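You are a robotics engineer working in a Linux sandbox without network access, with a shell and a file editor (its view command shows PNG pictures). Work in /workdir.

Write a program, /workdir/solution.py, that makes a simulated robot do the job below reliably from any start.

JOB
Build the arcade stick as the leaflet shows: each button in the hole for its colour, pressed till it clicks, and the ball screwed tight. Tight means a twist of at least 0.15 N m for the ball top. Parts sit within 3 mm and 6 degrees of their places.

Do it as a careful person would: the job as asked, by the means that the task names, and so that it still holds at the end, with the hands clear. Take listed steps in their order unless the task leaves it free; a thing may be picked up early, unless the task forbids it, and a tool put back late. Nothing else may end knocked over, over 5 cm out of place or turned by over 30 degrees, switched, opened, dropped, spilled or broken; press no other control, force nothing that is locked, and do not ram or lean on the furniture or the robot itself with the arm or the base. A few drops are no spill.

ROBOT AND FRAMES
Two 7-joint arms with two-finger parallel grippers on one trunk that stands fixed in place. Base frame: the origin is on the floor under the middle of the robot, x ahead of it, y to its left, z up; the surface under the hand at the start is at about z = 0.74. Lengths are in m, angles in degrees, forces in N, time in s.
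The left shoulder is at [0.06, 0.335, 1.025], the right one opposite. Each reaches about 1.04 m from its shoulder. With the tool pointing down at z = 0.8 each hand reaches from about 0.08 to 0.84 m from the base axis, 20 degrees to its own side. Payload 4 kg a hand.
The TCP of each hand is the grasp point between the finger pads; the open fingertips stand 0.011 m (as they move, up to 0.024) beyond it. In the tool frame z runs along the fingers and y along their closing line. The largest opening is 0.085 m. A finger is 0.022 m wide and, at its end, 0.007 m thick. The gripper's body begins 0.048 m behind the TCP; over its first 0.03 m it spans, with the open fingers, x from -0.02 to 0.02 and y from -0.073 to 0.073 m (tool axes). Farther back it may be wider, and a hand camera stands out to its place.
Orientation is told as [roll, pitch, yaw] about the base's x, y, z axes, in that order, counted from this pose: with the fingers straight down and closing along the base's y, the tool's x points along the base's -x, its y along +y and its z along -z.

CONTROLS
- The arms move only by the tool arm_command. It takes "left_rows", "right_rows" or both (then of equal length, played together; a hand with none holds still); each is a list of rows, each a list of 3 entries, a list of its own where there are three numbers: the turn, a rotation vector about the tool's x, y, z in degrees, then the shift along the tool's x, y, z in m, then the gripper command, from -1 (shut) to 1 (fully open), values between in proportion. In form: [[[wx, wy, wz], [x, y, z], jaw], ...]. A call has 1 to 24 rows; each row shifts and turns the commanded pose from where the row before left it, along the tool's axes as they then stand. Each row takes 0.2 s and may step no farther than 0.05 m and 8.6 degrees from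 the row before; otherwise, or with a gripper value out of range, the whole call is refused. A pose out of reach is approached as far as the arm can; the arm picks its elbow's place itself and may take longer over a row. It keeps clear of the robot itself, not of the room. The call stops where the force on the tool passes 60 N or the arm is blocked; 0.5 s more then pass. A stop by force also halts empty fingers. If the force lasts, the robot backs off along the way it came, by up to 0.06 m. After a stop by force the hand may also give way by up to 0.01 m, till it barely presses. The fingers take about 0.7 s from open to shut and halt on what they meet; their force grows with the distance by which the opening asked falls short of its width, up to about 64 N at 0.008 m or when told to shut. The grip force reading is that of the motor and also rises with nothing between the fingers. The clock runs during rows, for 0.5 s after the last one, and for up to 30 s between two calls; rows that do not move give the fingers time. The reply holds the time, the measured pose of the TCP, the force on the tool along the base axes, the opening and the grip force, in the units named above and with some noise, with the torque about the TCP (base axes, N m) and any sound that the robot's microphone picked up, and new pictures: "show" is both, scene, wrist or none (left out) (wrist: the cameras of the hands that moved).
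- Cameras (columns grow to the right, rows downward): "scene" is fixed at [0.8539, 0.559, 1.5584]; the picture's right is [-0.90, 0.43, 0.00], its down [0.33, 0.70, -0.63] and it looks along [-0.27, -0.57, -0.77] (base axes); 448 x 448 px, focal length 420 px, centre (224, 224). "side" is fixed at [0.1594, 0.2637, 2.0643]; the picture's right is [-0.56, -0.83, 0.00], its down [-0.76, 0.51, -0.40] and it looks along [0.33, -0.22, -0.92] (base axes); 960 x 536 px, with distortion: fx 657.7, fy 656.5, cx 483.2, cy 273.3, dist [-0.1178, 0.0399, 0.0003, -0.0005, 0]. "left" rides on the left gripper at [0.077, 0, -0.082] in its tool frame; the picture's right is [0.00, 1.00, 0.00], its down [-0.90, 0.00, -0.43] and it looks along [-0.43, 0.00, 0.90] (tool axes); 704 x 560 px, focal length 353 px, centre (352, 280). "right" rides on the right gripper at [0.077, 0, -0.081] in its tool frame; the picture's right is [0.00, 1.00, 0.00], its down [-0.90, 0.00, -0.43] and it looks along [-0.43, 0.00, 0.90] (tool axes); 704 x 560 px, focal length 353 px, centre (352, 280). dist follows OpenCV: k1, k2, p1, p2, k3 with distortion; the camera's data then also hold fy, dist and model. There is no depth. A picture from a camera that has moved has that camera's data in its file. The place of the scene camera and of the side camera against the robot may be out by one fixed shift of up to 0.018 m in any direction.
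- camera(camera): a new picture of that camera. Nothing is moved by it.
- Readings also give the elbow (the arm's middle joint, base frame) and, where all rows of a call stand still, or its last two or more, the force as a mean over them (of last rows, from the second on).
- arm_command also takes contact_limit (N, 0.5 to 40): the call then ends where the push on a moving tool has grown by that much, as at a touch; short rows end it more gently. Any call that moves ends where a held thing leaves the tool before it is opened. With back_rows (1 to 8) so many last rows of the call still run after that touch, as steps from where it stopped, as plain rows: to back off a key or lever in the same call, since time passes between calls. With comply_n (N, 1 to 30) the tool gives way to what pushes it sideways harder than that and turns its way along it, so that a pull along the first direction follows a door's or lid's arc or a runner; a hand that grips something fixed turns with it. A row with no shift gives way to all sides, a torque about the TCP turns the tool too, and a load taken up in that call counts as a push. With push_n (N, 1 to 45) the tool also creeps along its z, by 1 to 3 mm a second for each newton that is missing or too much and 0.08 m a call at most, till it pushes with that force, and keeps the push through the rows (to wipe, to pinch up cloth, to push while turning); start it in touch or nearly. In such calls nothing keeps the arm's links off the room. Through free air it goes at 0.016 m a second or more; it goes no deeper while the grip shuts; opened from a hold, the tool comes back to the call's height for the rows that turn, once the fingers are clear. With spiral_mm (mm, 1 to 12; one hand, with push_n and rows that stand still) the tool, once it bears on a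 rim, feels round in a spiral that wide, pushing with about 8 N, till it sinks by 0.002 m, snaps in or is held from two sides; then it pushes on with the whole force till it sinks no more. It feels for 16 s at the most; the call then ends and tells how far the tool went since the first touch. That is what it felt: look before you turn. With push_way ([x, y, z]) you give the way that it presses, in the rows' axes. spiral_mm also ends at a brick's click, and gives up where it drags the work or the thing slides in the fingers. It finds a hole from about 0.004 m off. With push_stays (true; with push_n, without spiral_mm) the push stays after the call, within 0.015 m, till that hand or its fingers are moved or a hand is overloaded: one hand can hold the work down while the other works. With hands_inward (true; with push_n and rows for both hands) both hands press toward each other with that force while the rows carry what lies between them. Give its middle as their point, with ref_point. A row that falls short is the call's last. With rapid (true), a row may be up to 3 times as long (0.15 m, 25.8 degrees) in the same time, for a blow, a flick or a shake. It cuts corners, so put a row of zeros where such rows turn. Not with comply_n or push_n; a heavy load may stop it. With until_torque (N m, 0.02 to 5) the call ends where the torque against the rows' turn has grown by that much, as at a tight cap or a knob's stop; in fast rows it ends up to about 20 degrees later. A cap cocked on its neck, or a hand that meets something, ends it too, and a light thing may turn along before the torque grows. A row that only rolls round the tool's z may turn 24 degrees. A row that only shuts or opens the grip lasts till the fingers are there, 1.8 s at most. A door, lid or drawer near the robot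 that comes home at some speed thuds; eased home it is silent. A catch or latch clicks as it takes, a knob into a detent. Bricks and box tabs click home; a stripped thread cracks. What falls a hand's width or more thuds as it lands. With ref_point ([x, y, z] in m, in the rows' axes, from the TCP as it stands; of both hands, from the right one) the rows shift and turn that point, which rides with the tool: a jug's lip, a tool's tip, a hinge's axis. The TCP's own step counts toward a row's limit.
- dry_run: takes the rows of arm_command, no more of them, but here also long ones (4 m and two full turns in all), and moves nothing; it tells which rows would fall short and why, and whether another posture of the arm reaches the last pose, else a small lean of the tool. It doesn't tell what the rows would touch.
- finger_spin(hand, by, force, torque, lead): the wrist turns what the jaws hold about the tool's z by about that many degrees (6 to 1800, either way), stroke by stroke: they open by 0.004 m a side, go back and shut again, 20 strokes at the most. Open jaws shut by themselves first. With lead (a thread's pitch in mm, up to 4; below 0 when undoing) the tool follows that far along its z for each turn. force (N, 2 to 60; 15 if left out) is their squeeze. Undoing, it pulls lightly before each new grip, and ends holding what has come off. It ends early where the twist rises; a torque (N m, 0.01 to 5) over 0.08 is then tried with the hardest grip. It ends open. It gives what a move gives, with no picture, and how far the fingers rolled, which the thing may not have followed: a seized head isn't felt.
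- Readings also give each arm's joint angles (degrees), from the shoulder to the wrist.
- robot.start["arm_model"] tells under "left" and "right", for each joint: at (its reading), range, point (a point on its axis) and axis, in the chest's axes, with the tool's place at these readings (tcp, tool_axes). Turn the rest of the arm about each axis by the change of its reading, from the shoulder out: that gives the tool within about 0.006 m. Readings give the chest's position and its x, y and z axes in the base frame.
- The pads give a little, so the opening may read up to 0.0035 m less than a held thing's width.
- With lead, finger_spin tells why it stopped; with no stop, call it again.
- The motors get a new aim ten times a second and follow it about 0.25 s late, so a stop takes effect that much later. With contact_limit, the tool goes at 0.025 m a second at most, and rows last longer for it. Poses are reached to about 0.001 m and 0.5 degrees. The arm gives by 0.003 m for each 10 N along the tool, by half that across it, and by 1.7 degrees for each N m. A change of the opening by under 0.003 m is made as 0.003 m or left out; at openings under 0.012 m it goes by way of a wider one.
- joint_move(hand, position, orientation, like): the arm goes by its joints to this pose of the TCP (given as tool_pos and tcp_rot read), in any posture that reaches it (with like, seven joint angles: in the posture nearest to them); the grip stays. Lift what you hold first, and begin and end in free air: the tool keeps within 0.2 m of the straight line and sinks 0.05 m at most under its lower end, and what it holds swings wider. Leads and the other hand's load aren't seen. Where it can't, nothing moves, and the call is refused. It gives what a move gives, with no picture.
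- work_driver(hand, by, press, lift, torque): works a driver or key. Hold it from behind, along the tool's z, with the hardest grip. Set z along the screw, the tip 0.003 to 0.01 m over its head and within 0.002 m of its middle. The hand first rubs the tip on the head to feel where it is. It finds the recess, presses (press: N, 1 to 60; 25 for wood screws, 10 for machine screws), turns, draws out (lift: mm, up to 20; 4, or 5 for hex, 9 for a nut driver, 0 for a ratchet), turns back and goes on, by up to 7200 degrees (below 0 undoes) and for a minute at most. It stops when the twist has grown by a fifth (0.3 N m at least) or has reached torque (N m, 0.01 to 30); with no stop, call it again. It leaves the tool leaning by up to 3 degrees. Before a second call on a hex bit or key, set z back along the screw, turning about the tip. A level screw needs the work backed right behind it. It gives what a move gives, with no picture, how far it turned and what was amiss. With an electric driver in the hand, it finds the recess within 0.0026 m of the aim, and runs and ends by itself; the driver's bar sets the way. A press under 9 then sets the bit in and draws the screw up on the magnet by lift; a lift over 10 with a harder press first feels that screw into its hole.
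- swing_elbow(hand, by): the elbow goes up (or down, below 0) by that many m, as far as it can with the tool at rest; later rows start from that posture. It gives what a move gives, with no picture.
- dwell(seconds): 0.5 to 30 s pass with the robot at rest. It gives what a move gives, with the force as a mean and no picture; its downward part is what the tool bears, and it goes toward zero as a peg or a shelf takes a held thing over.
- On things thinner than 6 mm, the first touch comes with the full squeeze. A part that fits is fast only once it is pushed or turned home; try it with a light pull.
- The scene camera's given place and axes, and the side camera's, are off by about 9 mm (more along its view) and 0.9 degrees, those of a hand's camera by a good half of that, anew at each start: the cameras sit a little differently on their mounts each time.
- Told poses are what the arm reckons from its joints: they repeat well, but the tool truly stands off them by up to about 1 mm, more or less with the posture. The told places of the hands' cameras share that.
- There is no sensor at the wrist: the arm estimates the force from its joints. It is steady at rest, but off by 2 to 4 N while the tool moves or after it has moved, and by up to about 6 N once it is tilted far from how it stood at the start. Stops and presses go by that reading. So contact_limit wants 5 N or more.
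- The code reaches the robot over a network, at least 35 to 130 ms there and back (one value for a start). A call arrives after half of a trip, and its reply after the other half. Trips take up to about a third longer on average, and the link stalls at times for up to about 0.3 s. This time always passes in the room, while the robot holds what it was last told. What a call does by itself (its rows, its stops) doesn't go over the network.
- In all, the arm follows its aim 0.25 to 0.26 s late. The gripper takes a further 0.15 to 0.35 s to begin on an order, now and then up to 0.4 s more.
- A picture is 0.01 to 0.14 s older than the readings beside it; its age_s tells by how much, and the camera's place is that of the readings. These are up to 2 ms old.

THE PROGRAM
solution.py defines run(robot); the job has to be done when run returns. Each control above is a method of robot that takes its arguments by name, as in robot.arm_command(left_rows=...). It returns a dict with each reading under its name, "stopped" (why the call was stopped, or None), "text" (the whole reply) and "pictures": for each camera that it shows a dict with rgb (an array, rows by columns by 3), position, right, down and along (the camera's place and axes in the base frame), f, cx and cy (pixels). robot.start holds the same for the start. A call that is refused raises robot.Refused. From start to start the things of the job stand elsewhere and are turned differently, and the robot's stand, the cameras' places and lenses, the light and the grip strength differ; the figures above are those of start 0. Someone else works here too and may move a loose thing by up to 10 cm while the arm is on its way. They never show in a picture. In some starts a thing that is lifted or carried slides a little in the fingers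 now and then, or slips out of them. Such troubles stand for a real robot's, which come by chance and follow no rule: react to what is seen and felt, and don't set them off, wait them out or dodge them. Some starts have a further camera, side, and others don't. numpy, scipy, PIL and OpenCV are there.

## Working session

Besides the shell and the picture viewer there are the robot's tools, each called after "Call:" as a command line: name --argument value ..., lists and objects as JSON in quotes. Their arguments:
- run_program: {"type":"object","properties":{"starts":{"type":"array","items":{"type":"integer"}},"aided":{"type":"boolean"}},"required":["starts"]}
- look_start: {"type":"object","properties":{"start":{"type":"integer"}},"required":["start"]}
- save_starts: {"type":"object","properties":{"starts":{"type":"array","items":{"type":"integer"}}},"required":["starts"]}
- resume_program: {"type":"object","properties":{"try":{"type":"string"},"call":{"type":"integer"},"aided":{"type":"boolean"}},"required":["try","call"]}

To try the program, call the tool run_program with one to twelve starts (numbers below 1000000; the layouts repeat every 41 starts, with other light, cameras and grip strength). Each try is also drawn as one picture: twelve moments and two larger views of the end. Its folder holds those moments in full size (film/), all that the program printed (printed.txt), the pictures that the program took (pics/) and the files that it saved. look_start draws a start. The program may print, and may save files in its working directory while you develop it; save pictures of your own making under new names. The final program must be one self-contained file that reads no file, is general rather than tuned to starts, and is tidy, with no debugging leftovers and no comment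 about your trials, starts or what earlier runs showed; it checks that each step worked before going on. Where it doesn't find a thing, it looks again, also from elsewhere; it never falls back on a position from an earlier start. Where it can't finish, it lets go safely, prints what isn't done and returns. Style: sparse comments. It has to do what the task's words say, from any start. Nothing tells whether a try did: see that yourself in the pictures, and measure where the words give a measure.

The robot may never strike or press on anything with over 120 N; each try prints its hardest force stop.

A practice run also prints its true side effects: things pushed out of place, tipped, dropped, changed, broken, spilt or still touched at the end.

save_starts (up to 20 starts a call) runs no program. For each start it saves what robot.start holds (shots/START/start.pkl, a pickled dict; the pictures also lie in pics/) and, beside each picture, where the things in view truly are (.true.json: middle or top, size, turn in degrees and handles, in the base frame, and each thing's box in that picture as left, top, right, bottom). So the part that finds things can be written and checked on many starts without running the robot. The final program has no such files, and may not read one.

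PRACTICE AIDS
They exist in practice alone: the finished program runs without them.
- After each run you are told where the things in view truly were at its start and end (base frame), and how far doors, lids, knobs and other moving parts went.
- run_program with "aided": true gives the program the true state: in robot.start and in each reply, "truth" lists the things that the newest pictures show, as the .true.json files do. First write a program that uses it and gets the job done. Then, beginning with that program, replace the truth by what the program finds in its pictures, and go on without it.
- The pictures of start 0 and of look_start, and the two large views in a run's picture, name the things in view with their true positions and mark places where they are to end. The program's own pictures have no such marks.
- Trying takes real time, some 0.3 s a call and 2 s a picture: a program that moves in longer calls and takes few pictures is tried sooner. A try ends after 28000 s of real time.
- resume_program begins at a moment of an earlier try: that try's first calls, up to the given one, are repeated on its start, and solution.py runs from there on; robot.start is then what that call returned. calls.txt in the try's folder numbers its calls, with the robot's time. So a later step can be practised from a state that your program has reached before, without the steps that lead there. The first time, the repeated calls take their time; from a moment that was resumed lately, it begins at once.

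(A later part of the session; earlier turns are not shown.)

View /workdir/tmp/a.png

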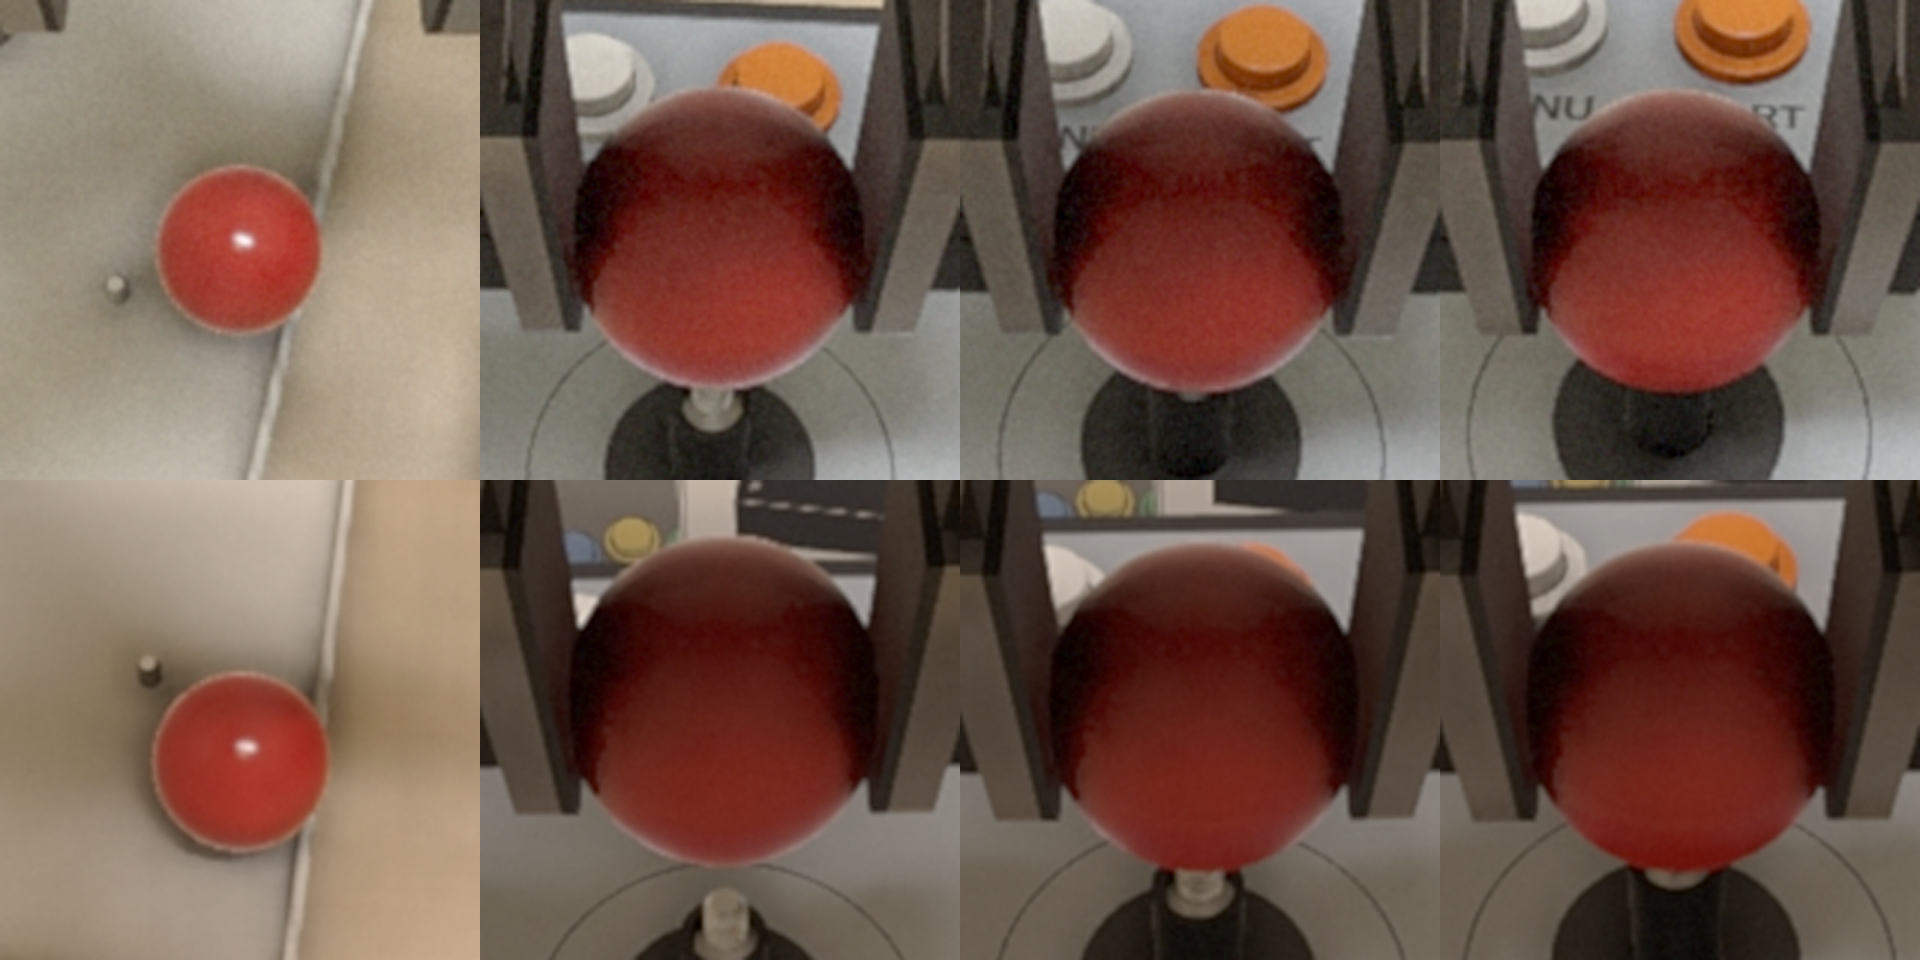

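View /workdir/tmp/b.png

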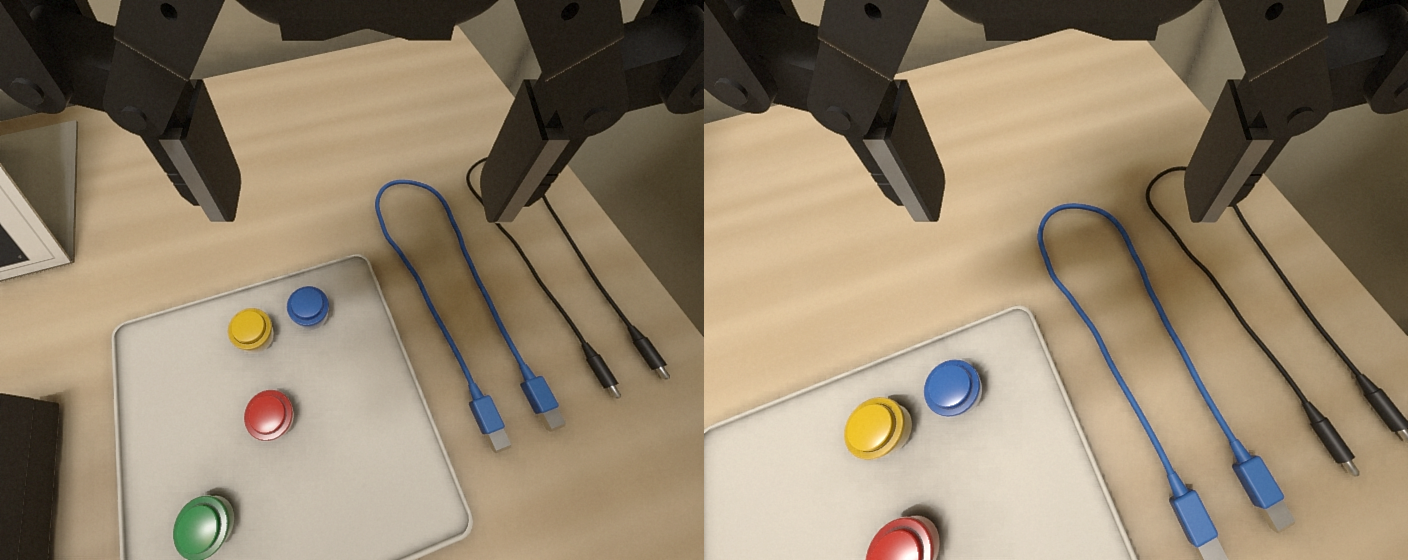

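```bash
cd /workdir && ls && wc -l src/*.py && cat build.sh && cat src/a_core.py
```

```text
__pycache__
build.sh
lib0.py
pics
runs
shots
solution.py
src
start0
tmp
  148 src/a_core.py
  307 src/b_view.py
  181 src/c_arm.py
  308 src/d_job.py
   24 src/dev.py
  968 total
#!/bin/bash
# ./build.sh [final]
cd /workdir
if [ "$1" = final ]; then cat src/[a-c]_*.py src/d_*.py | grep -v '#DEV$' > solution.py
else cat src/a_*.py src/dev.py src/[b-d]_*.py > solution.py; fi
python -m py_compile solution.py && wc -l solution.py
"""Builds the arcade stick: buttons as the leaflet shows, then sleeve, dust washer and ball."""
import copy
import math
import re
from collections import namedtuple
from functools import cached_property

import cv2
import numpy as np
from scipy.ndimage import gaussian_filter1d, map_coordinates
from scipy.spatial.transform import Rotation

UP = np.array([0.0, 0.0, 1.0])
DOWNWARD = np.diag([-1.0, 1.0, -1.0])
TABLE_Z = 0.74
TRAY_Z = TABLE_Z + 0.004
PANEL_Z = TABLE_Z + 0.055
CARRY_Z = PANEL_Z + 0.088
OPEN = 0.085
SPARE = 0.008
SQUEEZE = 0.006
WRIST = 0.3095

# The panel in its own frame. Holes: far row, near row, MENU, START.
HOLES = np.array([(-4, 4, 0), (29, 18, 0), (65, 18, 0), (101, 12, 0), (-8, -35, 0), (25, -21, 0),
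                  (61, -21, 0), (97, -27, 0), (-118, 74, 0), (-78, 74, 0)]) / 1000
HOLE_RADII = [0.015] * 8 + [0.012] * 2
SHAFT = np.array([-0.088, -0.012, 0.0])
SHAFT_HEIGHT = 0.036
CASE_HALF = np.array([0.15, 0.105])
BAND = np.array([(-142.3, -58.25, 0), (-23.07, -77.53, 0), (34, -65.83, 0), (142.3, -77.6, 0)]) / 1000
PLATE = np.array([(-142.3, -55, 0), (-142.3, 97.4, 0), (142.3, 97.4, 0), (142.3, -74, 0)]) / 1000


class Kind:
    """A round part, in mm from its foot: a stack of cylinders (radius, bottom, top, rounding below
    and above), lines on it (radius, height, kind of edge), the height at which it is gripped and
    how far the fingertips reach past that. Its own frame starts at the grip."""

    def __init__(self, name, stack, lines, grip, bite):
        self.name, self.foot, self.bite = name, grip / 1000, bite / 1000
        self.stack = (np.array(stack) - (0, grip, grip, 0, 0)) / 1000
        self.lines = [(radius / 1000, (height - grip) / 1000, edge) for radius, height, edge in lines]
        self.width, self.top = 2 * self.stack[:, 0].max(), self.stack[-1, 2]


STEP, DARK_LINE, ORANGE_LINE, ANY_EDGE = range(4)
BIG = Kind('button', ((14.6, 0, 17.4, 2.5, 0), (16.35, 17.4, 21.5, 0, 1.5), (12.25, 21.5, 26.3, 0, 1.4)),
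           [(12.6, 21.4, DARK_LINE)], 19.5, 5)
SMALL = Kind('small button', ((11.65, 0, 17.4, 2.5, 0), (13.4, 17.4, 21.5, 0, 1.5), (9.25, 21.5, 26.3, 0, 1.4)),
             [(9.6, 21.4, DARK_LINE)], 19.5, 5)
SLEEVE = Kind('sleeve', ((6.2, 0, 27.2, 0, 0.5),), [(5.4, 27.2, ANY_EDGE)], 19, 7)
WASHER = Kind('dust washer', ((18.85, 0, 2.2, 0, 0),), [(6.8, 1, ANY_EDGE)], 1, 4)
BALL = Kind('ball top', ((17.5, -2, 33, 17.5, 17.5),), [], 15.5, 6)

HUES = {'red': (-15, 12), 'orange': (14, 33), 'yellow': (35, 75), 'green': (95, 175), 'blue': (195, 245)}


class Trouble(Exception):
    """A step did not work this time."""


def unit(v):
    return v / np.linalg.norm(v, axis=-1, keepdims=True)


def norm(v):
    return float(np.linalg.norm(v))


def ring(n):
    a = np.arange(n) * 2 * math.pi / n
    return np.column_stack([np.cos(a), np.sin(a), np.zeros(n)])


def grid(*axes):
    return np.stack(np.meshgrid(*axes, indexing='ij'), -1).reshape(-1, len(axes))


def turn(vector):
    return Rotation.from_rotvec(vector).as_matrix()


def attitude(yaw, tilt=0.0):
    """Turned by yaw, with the lower end leaning that way by tilt (degrees)."""
    return Rotation.from_euler('yz', [-tilt, yaw], degrees=True).as_matrix()


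def heading(v):
    return math.degrees(math.atan2(v[1], v[0]))


def lean(axis):
    return math.degrees(math.acos(np.clip(axis[2], -1, 1)))


class Pose(namedtuple('Pose', 'p R')):
    def at(self, X):
        return self.p + np.asarray(X) @ self.R.T

    def local(self, X):
        return (np.asarray(X) - self.p) @ self.R

    def then(self, other):
        return Pose(self.at(other.p), self.R @ other.R)

    def inverse(self):
        return Pose(-self.p @ self.R, self.R.T)

    def nudged(self, x):
        return self.then(Pose(x[:3], turn(x[3:6])))

    def toward(self, other):
        """The nudge that leads to the other pose."""
        return np.concatenate([self.local(other.p), Rotation.from_matrix(self.R.T @ other.R).as_rotvec()])

    def shifted(self, v):
        return Pose(self.p + v, self.R)


def solve(residuals, x, sigma, scale):
    """Robust least squares over pixel residuals, with a prior of x around zero."""
    for _ in range(4):
        r = residuals(x)
        J = np.column_stack([residuals(x + e) - r for e in np.eye(len(x)) * 1e-6]) / 1e-6
        weighted = J.T / (1 + (r / scale) ** 2)
        x = x - np.linalg.solve(weighted @ J + np.diag(sigma ** -2), weighted @ r + x * sigma ** -2)
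    return x


def spread(millimetres, degrees):
    return np.concatenate([np.array(millimetres) / 1000, np.radians(degrees)])


def tip_reach(width):
    """How far the fingertips stand beyond the TCP at this opening."""
    s = width / 0.1142 - 0.099
    return 0.011 + 0.0571 * (math.sqrt(1 - s * s) - 0.764)


def finger_boxes(width):
    """Pad, backing and linkage of the finger at +y, as ranges along the tool's axes."""
    y, z = width / 2, tip_reach(width)
    return (((-0.011, 0.011), (y, y + 0.0075), (z - 0.038, z)),
            ((-0.008, 0.008), (y + 0.007, y + 0.0155), (z - 0.04, z - 0.006)),
            ((-0.014, 0.02), (y, 0.075), (-0.05, z - 0.036)))
```

```bash
cd /workdir && cat src/b_view.py
```

```text
class View:
    """A picture with its camera. The mount is the error of the camera's told pose."""

    def __init__(self, picture, tool, width, mount):
        self.rgb = np.asarray(picture['rgb'], np.float32)
        self.shape = self.rgb.shape[:2]
        self.f = picture['f']
        self.centre = np.array([picture['cx'], picture['cy']]) - 0.5
        u, _, v = np.linalg.svd(np.column_stack([picture[k] for k in ('right', 'down', 'along')]))
        self.told = Pose(np.array(picture['position'], float), u @ v)
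        self.tool, self.width = tool, width
        self.remount(mount)

    def remount(self, mount):
        self.camera = self.told.nudged(mount)
        return self

    def project(self, X):
        q = self.camera.local(X)
        return q[..., :2] / np.maximum(q[..., 2:], 1e-3) * self.f + self.centre

    def on_level(self, uv, z):
        q = (np.asarray(uv, float) - self.centre) / self.f
        ray = np.concatenate([q, np.ones(q.shape[:-1] + (1,))], -1) @ self.camera.R.T
        return self.camera.p + ray * (z - self.camera.p[2]) / np.minimum(ray[..., 2:], -0.05)

    def pixels(self, uv):
        at = np.clip(uv.round(), 0, (self.shape[1] - 1, self.shape[0] - 1)).astype(int)
        return at[..., 1], at[..., 0]

    def cover(self, mask, points, grow=3):
        if self.camera.local(points)[:, 2].min() > 0.01:
            hull = cv2.convexHull(self.project(points).round().astype(np.int32))
            cv2.fillConvexPoly(mask, hull, 1)
            cv2.polylines(mask, [hull], True, 1, 2 * grow)

    def hidden(self, parts=(), fingers=True):
        """Mask of the picture's rim, the gripper and the given parts (kind, pose)."""
        mask = np.pad(np.zeros(np.subtract(self.shape, 8), np.uint8), 4, constant_values=1)
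        if fingers:
            for box in finger_boxes(self.width):
                for side in (1, -1):
                    self.cover(mask, self.tool.at(grid(*box) * (1, side, 1)))
            mask[int(self.project(self.tool.at([0, 0, -0.035]))[1]):] = 1
        for kind, pose in parts:
            self.cover(mask, pose.at(np.vstack([r * ring(12) + z * UP for r, *ends in kind.stack[:, :3] for z in ends])))
        return mask

    @cached_property
    def hsv(self):
        return cv2.cvtColor(cv2.GaussianBlur(self.rgb, (0, 0), 1) / 255, cv2.COLOR_RGB2HSV)

    def coloured(self, colour):
        hue, saturation, value = self.hsv.transpose(2, 0, 1)
        if colour in HUES:
            low, high = HUES[colour]
            return ((hue - low) % 360 < high - low) & (saturation > 0.42)
        around = cv2.medianBlur((value * 255).astype(np.uint8), 101) / 255
        if colour == 'white':
            return (saturation < 0.33) & (value > 0.7 * around)
        return (value < 0.75 * around) & (saturation * value < 0.12)

    @cached_property
    def edginess(self):
        """How much each pixel looks like an edge, then like a dark line, for eight directions across it."""
        image = cv2.GaussianBlur(np.log(self.rgb + 25), (0, 0), 1.1)
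        gx, gy = (cv2.Sobel(image, cv2.CV_32F, k, 1 - k, scale=1 / 8) for k in (1, 0))
        xx, xy, yy = (cv2.Sobel(image.mean(2), cv2.CV_32F, k, 2 - k, scale=1 / 4) for k in (2, 1, 0))
        ways = ring(16)[:8].astype(np.float32)
        slope = np.stack([np.sqrt(((gx * c + gy * s) ** 2).mean(2)) for c, s, _ in ways])
        bend = np.stack([xx * c * c + 2 * xy * c * s + yy * s * s for c, s, _ in ways])
        answer = np.maximum(np.concatenate([slope - 1.5 * np.roll(slope, 4, 0), bend]), 0)
        return np.sqrt(np.minimum(answer / 0.09, 1))

    def normals(self, pose, marks):
        X, along, across, _ = marks
        uv = self.project(pose.at(X))
        tangent = self.project(pose.at(X + 1e-4 * along)) - uv
        n = unit(tangent[:, ::-1] * (1, -1) + 1e-12)
        side = ((self.project(pose.at(X + 1e-4 * across)) - uv) * n).sum(1, keepdims=True)
        return uv, np.where(side < 0, -n, n)

    def match(self, pose, marks, reach, hidden):
        """Searches across each mark for its edge. Gives marks, edges, normals and how many were sought."""
        uv, n = self.normals(pose, marks)
        seen = hidden[self.pixels(uv)] == 0
        X, kind, uv, n = marks[0][seen], marks[3][seen], uv[seen], n[seen]
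        t = np.arange(-reach - 3, reach + 3.01, 0.5)
        at = (uv[:, None] + t[:, None] * n[:, None]).transpose(2, 0, 1)[::-1]
        rgb = np.stack([map_coordinates(self.rgb[..., k], at, order=1, mode='nearest') for k in range(3)], -1)
        grey = rgb.mean(2)
        slope = gaussian_filter1d(rgb, 1.6, axis=1, order=1) * 5
        answers = (slope.mean(2),
                   gaussian_filter1d(grey, 1.8, axis=1, order=2) * 12,
                   gaussian_filter1d(rgb[..., 2] - rgb[..., 0], 3.0, axis=1, order=2) * 30,
                   np.sqrt((slope ** 2).mean(2)))
        answer = np.choose(kind[:, None], answers) / (grey.mean(1, keepdims=True) + 25)
        peak = (answer[:, 1:-1] >= answer[:, :-2]) & (answer[:, 1:-1] >= answer[:, 2:]) & (answer[:, 1:-1] > 0.05)
        nearness = np.exp(-(t[1:-1] / reach) ** 2) * (abs(t[1:-1]) <= reach)
        score = np.sqrt(np.maximum(answer[:, 1:-1], 0)) * peak * nearness
        i, k = score.argmax(1) + 1, np.arange(len(X))
        a, b, c = answer[k, i - 1], answer[k, i], answer[k, i + 1]
        offset = t[i] + 0.25 * np.clip((a - c) / np.minimum(a - 2 * b + c, -1e-9), -1, 1)
        found = score.max(1) > 0
        return X[found], (uv + offset[:, None] * n)[found], n[found], len(X)

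    def misfit(self, pose, match):
        X, edge, n, _ = match
        return ((self.project(pose.at(X)) - edge) * n).sum(1)

    def fit(self, pose, marks_at, sigma, reaches, hidden):
        """Fits a thing's marks to the picture. Gives its pose and the share of marks that agree."""
        x = np.zeros(6)
        for reach in reaches:
            match = self.match(pose.nudged(x), marks_at(pose.nudged(x)), reach, hidden)
            x = solve(lambda x: self.misfit(pose.nudged(x), match), x, sigma, reach / 4)
        agree = (abs(self.misfit(pose.nudged(x), match)) < 0.8).sum()
        return pose.nudged(x), agree / max(match[3], 40)


# Marks are points on a thing's edges: place, direction, the lighter or outer side, kind of edge.
def circle_marks(centre, radius, kind, n=48):
    u = ring(n)
    return centre + radius * u, np.cross(UP, u), u, np.full(n, kind)


def line_marks(a, b, across, kind, step):
    a, b = np.array(a, float), np.array(b, float)
    n = max(2, round(norm(b - a) / step))
    X = a + (np.arange(n)[:, None] + 0.5) / n * (b - a)
    return X, np.tile(unit(b - a), (n, 1)), np.tile(across, (n, 1)), np.full(n, kind)


def joined(groups):
    return [np.concatenate(column) for column in zip(*groups)]


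def panel_marks(filled=()):
    groups = [circle_marks(HOLES[j], r - 0.00005, STEP) for j, r in enumerate(HOLE_RADII) if j not in filled]
    groups.append(circle_marks(SHAFT, 0.0328, DARK_LINE, 72))
    for corners, side, kind in ((PLATE, -1, STEP), (BAND, 1, STEP), (BAND + (0, 0.00503, 0), 1, ORANGE_LINE)):
        for a, b in zip(corners, corners[1:]):
            groups.append(line_marks(a, b, side * np.cross(UP, unit(b - a)), kind, 0.003))
    return joined(groups)


def finger_marks(width):
    """The outline of both pads in the tool frame; their rounded corners are left out."""
    y, z = width / 2 + 0.0006, tip_reach(width)
    lines = np.array((((0.0108, y + 0.002, z - 0.0031), (0.0108, y + 0.006, z - 0.0031), (0, 0, 1)),
                      ((-0.005, y, z + 0.0011), (0.005, y, z + 0.0011), (0, -1, 0)),
                      ((-0.0117, y, z - 0.011), (-0.0117, y, z - 0.033), (0, -1, 0))))
    return joined(line_marks(a, b, side, STEP, norm(b - a) / 10)
                  for a, b, side in np.vstack([lines, lines * (1, -1, 1)]))


def part_marks(kind, pose, eye, floor=-1.0):
    """The outline and lines of a part as they are seen from the eye, above the floor's height."""
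    eye = pose.local(eye)
    if kind is BALL:
        radius, toward = kind.width / 2, unit(eye)
        a = unit(np.cross(toward, (0.3, 1, 0.2)))
        u = ring(96)[:, :2] @ np.array([a, np.cross(toward, a)])
        s = radius / norm(eye)
        X = radius * (s * toward + math.sqrt(1 - s * s) * u)
        return X, np.cross(toward, u), u, np.full(len(X), ANY_EDGE)
    groups = [circle_marks(height * UP, radius, edge) for radius, height, edge in kind.lines]
    for radius, bottom, top, below, above in kind.stack:
        for height, rounding, end in ((bottom, below, -1), (top, above, 1)):
            X, along, u, edge = circle_marks((height - end * rounding) * UP, radius - rounding, ANY_EDGE,
                                             round(radius * 4000))
            out = unit(np.cross(along, eye - X))
            out *= np.sign((out * u).sum(1, keepdims=True))
            keep = out[:, 2] * end > 0
            groups.append([column[keep] for column in (X + rounding * out, along, u, edge)])
        graze = math.degrees(math.acos(min(1.0, radius / max(norm(eye[:2]), 1e-6))))
        for side in (-1, 1) if top - bottom > 0.005 and graze > 30 else ():
            u = attitude(heading(eye) + side * graze)[:, 0]
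            groups.append(line_marks(radius * u + (bottom + below) * UP, radius * u + (top - above) * UP,
                                     u, ANY_EDGE, 0.0012))
    marks = joined(groups)
    X = marks[0]
    path = X[:, None] + np.geomspace(0.002, 0.045, 24)[:, None] * unit(eye - X)[:, None]
    reach, height = np.hypot(path[..., 0], path[..., 1]), path[..., 2]
    seen = pose.at(X)[:, 2] > floor
    for radius, bottom, top, below, above in kind.stack if kind is not WASHER else ():
        seen &= ~((reach < radius - 0.0003) & (height > bottom + below / 2) & (height < top - above / 2)).any(1)
    return [column[seen] for column in marks]


def fit_part(view, kind, pose, sigma, reaches, hidden, floor=-1.0):
    return view.fit(pose, lambda at: part_marks(kind, at, view.camera.p, floor), sigma, reaches, hidden)


def fit_case(view, case, filled, hidden, reaches=(8, 4, 2, 2)):
    marks = panel_marks(filled)
    return view.fit(case, lambda _: marks, spread((10, 10, 1), (0.2, 0.2, 3)), reaches, hidden)


def search_case(view):
    """Slides the panel's edges over a top view of the picture, at every yaw."""
    step, half = 0.0025, 72
    xs, ys = np.arange(0.2, 1.1, step), np.arange(-0.45, 0.55, step)
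    uv = view.project(grid(xs, ys, [PANEL_Z])).reshape(len(xs), len(ys), 2).astype(np.float32)
    top = cv2.remap(cv2.GaussianBlur(np.log(view.rgb.mean(2) + 25), (0, 0), 1), uv, None, cv2.INTER_LINEAR)
    slope = np.dstack(np.gradient(cv2.GaussianBlur(top, (0, 0), 1.2)))
    slope /= np.linalg.norm(slope, axis=2, keepdims=True) + 0.04
    slope[view.hidden()[view.pixels(uv)] > 0] = 0
    X, _, across, kind = panel_marks()
    best = (-1, None)
    for yaw in range(0, 360, 3):
        R = attitude(yaw)
        cells = ((X @ R.T)[kind == STEP, :2] / step).round().astype(int) + half
        template = np.zeros((2 * half + 1, 2 * half + 1, 2), np.float32)
        template[cells[:, 0], cells[:, 1]] = (across @ R.T)[kind == STEP, :2]
        _, score, _, (j, i) = cv2.minMaxLoc(cv2.matchTemplate(slope, template, cv2.TM_CCORR))
        if score > best[0]:
            best = score, Pose(np.array([xs[i + half], ys[j + half], PANEL_Z]), R)
    return best[1]


def levelled(case):
    return Pose(np.append(case.p[:2], PANEL_Z), attitude(heading(case.R[:, 0])))


def calibrate(views, case):
    """Finds the camera's mount and the case from several pictures of the panel."""
    panel = panel_marks()
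    # Unknowns: the mount, the case, and how the arm truly stands off in each view.
    sigma = np.concatenate([spread((5, 5, 5), (1, 1, 1)), spread((20, 20, 0.1), (0.02, 0.02, 5))]
                           + [spread((0.1, 0.1, 0.1), (0.02, 0.02, 0.02))] * len(views))
    x = np.zeros(len(sigma))

    def cases(x):
        return [(view.remount(x[:6]), case.nudged(x[6:12]).nudged(off))
                for view, off in zip(views, x[12:].reshape(-1, 6))]

    def residuals(x):
        return np.concatenate([view.misfit(pose, match) for (view, pose), match in zip(cases(x), matches)])

    for reach in (14, 9, 5, 3, 2):
        matches = [view.match(pose, panel, reach, view.hidden()) for view, pose in cases(x)]
        x = solve(residuals, x, sigma, reach / 4)
    DEV['calib'] = x  #DEV
    share = (abs(residuals(x)) < 0.8).sum() / max(sum(match[3] for match in matches), 1)
    return x[:6], levelled(case.nudged(x[6:12])), share


def finger_offset(views):
    """Where the camera sees the fingers, against their told place in the tool frame."""
    stack = np.stack([view.rgb for view in views])
    lighter = np.argsort(stack.mean(3), 0)[len(views) // 2:, ..., None]
    view = copy.copy(views[0])
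    view.rgb = np.take_along_axis(stack, lighter, 0).mean(0)
    pads = finger_marks(view.width)
    seen, share = view.fit(view.tool, lambda _: pads, spread((2, 2, 1), (0.2, 0.2, 0.3)), (12, 8, 4, 2),
                           view.hidden(fingers=False))
    DEV['fingers'] = share  #DEV
    return view.tool.local(seen.p) if share > 0.6 else np.zeros(3)


def outline_scores(view, kind, places, R, floor=-1.0):
    """How well the part's edges fit the picture at each of these nearby places."""
    middle = Pose(places.mean(0), R)
    marks = part_marks(kind, middle, view.camera.p, floor)
    _, n = view.normals(middle, marks)
    direction = (np.arctan2(n[:, 1], n[:, 0]) * 8 / math.pi).round().astype(int) % 8 + 8 * (marks[3] == DARK_LINE)
    rows, columns = view.pixels(view.project(places[:, None] + marks[0] @ R.T))
    return view.edginess[direction, rows, columns].mean(1)


def skin(kind):
    """Points that show the part's own colour from wherever it is seen."""
    if kind is WASHER:
        return 0.014 * ring(12)
    return np.vstack([0.6 * kind.stack[0, 0] * ring(6) + z * UP for z in (-0.6 * kind.foot, 0.4 * kind.top)])


LEAST = {'white': 0.85, 'black': 1.3, **dict.fromkeys(HUES, 0.95)}
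Found = namedtuple('Found', 'kind colour pose score')


def spot(view, kind, colour, level, case, R=np.eye(3)):
    """All parts of this kind and colour beside the case whose grip point lies at this height."""
    hidden = view.hidden()
    view.cover(hidden, case.at(grid(*[(-half, half) for half in CASE_HALF], (TABLE_Z - PANEL_Z, 0))), 1)
    places = view.on_level(grid(np.arange(0, view.shape[1], 2), np.arange(0, view.shape[0], 2)), level)
    places = places[(abs(places[:, :2] - (0.65, 0)) < (0.3, 0.6)).all(1)]
    tint = view.coloured(colour) & (hidden == 0)
    places = places[tint[view.pixels(view.project(places[:, None] + skin(kind) @ R.T))].mean(1) > 0.7]
    tiles = (places[:, :2] // 0.025) @ (1000, 1)
    scores = np.zeros(len(places))
    for tile in np.unique(tiles):
        scores[tiles == tile] = outline_scores(view, kind, places[tiles == tile], R)
    found = []
    for _ in range(6):
        if scores.max(initial=0) < 0.3:
            break
        best = scores.argmax()
        pose, share = fit_part(view, kind, Pose(places[best], R), spread((3, 3, 0.05), (0.05,) * 3), (3, 2), hidden)
        score = outline_scores(view, kind, pose.p[None], R)[0] + share
        if score > LEAST[colour]:
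            found.append(Found(kind, colour, pose, score))
        scores[np.linalg.norm(places - places[best], axis=1) < 0.02] = 0
    return sorted(found, key=lambda part: -part.score)
```

```bash
cd /workdir && cat src/c_arm.py
```

```text
class Arm:
    """One arm with its gripper and camera. Poses are those of the fingers as the camera sees them."""

    def __init__(self, robot, name):
        self.robot, self.name = robot, name
        self.side = 1 if name == 'left' else -1
        self.shoulder = np.array([0.06, 0.335 * self.side, 1.025])
        self.mount, self.offset = np.zeros(6), Pose(np.zeros(3), np.eye(3))
        self.reply, self.sounds = robot.start, []
        self.opening = OPEN
        self.aim = self.pose

    def reading(self, what):
        return self.reply[f'{self.name}_{what}']

    @property
    def pose(self):
        R = Rotation.from_euler('xyz', self.reading('tcp_rot'), degrees=True).as_matrix() @ DOWNWARD
        return Pose(np.array(self.reading('tool_pos')), R).then(self.offset)

    @property
    def width(self):
        return self.reading('width')

    @property
    def force(self):
        return np.array(self.reading('wrist_force'))

    def take(self, reply):
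        self.reply = reply
        self.sounds += re.findall(r'heard:([^\n]*)', reply['text'])
        dev_reply(self)  #DEV

    def bearing(self, point):
        return heading(point - self.shoulder)

    def yaws(self, point):
        """Yaws that keep the last joint within its range and the camera on the robot's side."""
        return self.bearing(point) + self.side * np.arange(20, 126, 5)

    def reaches(self, pose):
        return norm(pose.at((0, 0, -WRIST)) - self.shoulder) < 0.722

    def rows_to(self, pose, step):
        """Rows count in tenths of a millimetre and hundredths of a degree; each makes up for the one before."""
        start, end = (each.then(self.offset.inverse()) for each in (self.aim, pose))
        spin = start.toward(end)[3:]
        n = max(1, math.ceil(norm(end.p - start.p) / step), math.ceil(math.degrees(norm(spin)) / 8.3))
        at, rows = start, []
        for share in np.arange(1, n + 1) / n:
            gap = at.toward(Pose(start.p + share * (end.p - start.p), start.R @ turn(share * spin)))
            shift, degrees = gap[:3].round(4), np.degrees(gap[3:]).round(2)
            at = at.nudged(np.concatenate([shift, np.radians(degrees)]))
            rows.append([degrees.tolist(), shift.tolist(), 2 * self.opening / OPEN - 1])
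        self.aim = at.then(self.offset)
        return rows

    def turns_to(self, R):
        spin = Rotation.from_matrix(self.aim.R.T @ R).as_rotvec()
        n = max(1, math.ceil(math.degrees(norm(spin)) / 8))
        return [self.aim.R @ turn(spin * k / n) for k in range(1, n + 1)]

    def attempt(self, *poses, step=0.04, **options):
        """Goes through the poses; tells whether nothing stopped the arm."""
        rows = [row for pose in poses for row in self.rows_to(pose, step)]
        for k in range(0, len(rows), 24):
            self.take(self.robot.arm_command(**{f'{self.name}_rows': rows[k:k + 24]}, **options))
            if self.reply['stopped']:
                self.aim = self.pose
                return False
        return True

    def lower(self, pose, step, limit):
        """Goes straight down to the pose; tells whether it got there without a touch."""
        free = self.attempt(pose, step=step, contact_limit=limit)
        if not free:
            self.aim = pose.shifted(UP * (self.pose.p[2] - pose.p[2]))
        return free

    def feel_down(self, force, spiral):
        """Pushes down and feels round for the way in."""
        self.attempt(self.aim, self.aim, push_n=force, spiral_mm=spiral, push_way=(-UP @ self.aim.R).tolist())
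        self.aim = self.pose

    def move(self, *poses, step=0.04):
        """Goes through free air."""
        if not self.attempt(*poses, step=step):
            raise Trouble(f'the {self.name} arm was stopped: {self.reply["stopped"]}')
        if norm(self.pose.p - self.aim.p) > 0.008:
            self.aim = self.pose
            raise Trouble(f'the {self.name} arm fell short')

    def rise(self, height):
        """Straight up till the TCP is this high, and drawn in where that is out of reach."""
        if self.aim.p[2] < height - 0.002:
            way = [self.aim.shifted(UP * min(0.03, height - self.aim.p[2]))]
            top = self.aim.shifted(UP * (height - self.aim.p[2]))
            while not self.reaches(top):
                top = top.shifted(0.003 * unit((self.shoulder - top.p) * (1, 1, 0)))
            self.move(*way, top, step=0.025)

    def tuck_elbow(self):
        """Keeps the elbow over the line from shoulder to wrist, away from the walls."""
        outward = self.side * unit(np.cross(UP, self.pose.at((0, 0, -WRIST)) - self.shoulder))
        if (self.reading('elbow') - self.shoulder) @ outward > 0.07:
            self.take(self.robot.swing_elbow(hand=self.name, by=0.15))

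    def travel(self, pose):
        self.rise(min(CARRY_Z, pose.p[2]))
        self.tuck_elbow()
        self.move(pose)

    def trim(self):
        """Takes a share of the gap between aim and reading as an error of the reckoned aim."""
        self.aim = self.aim.nudged(0.3 * self.aim.toward(self.pose))

    def grip(self, opening):
        self.opening = min(max(opening, 0.0), OPEN)
        self.attempt(self.aim)

    def look(self, tag=''):
        self.attempt(self.aim, self.aim)
        self.trim()
        picture = self.robot.camera(camera=self.name)['pictures'][self.name]
        dev_look(self, picture, tag)  #DEV
        return View(picture, self.pose, self.width, self.mount)

    def vantage(self, point, height, twist=25):
        """A pose from which the camera sees the point, leaning only as far as the reach needs."""
        bearing = self.bearing(point)
        for tilt in range(0, 50, 5):
            R = attitude(bearing, tilt) @ attitude(self.side * twist) @ DOWNWARD
            pose = Pose(point - R @ (-0.01, 0, height), R)
            if self.reaches(pose):
                break
        return pose

    def park(self):
        self.travel(Pose(np.array([0.45, 0.34 * self.side, 1.0]), attitude(30 * self.side) @ DOWNWARD))


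def gripper_points(width):
    """Points on what may touch first: pads, backings, linkages and the camera's body."""
    finger = [grid(np.linspace(*xs, 5), np.linspace(*ys, 3), zs[1] - np.array([0, 0.007, 0.015]))
              for xs, ys, zs in finger_boxes(width)[:2]]
    tip = tip_reach(width)
    finger += [grid((-0.014, 0, 0.014), [width / 2 + 0.022], [tip - 0.036]),
               grid((-0.02, 0, 0.02), (0.045, 0.07), [tip - 0.06]),
               grid((0.06, 0.08, 0.1), (0.008, 0.03, 0.05), [-0.07])]
    finger = np.vstack(finger)
    return np.vstack([finger, finger * (1, -1, 1)])


def gaps(points, parts, case):
    """Sideways and upward distance of each point from the case and from each cylinder of the parts."""
    sideways = [(abs(case.local(points)[:, :2]) - CASE_HALF).max(1)]
    upward = [points[:, 2] - case.p[2]]
    for kind, pose in parts:
        apart = np.linalg.norm(points[:, :2] - pose.p[:2], axis=1)
        for radius, _, top in kind.stack[:, :3]:
            sideways.append(apart - radius)
            upward.append(points[:, 2] - pose.p[2] - top)
    return np.array(sideways), np.array(upward)


def gripping(kind, point, yaw, tilt):
    """The tool's pose that has the part between its pads, toward their lower corner."""
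    R = attitude(yaw, tilt) @ DOWNWARD
    return Pose(point - R @ (0.01 * math.sin(math.radians(tilt)), 0, tip_reach(kind.width) - kind.bite), R)


def pivot(start, end, height):
    """The point at this height about which the tool has turned."""
    shift, R = end.then(start.inverse())
    return np.append(np.linalg.solve(np.eye(2) - R[:2, :2], shift[:2] + R[:2, 2] * height), height)


def at_carry_height(pose):
    return pose.shifted(UP * (CARRY_Z - pose.p[2]))
```

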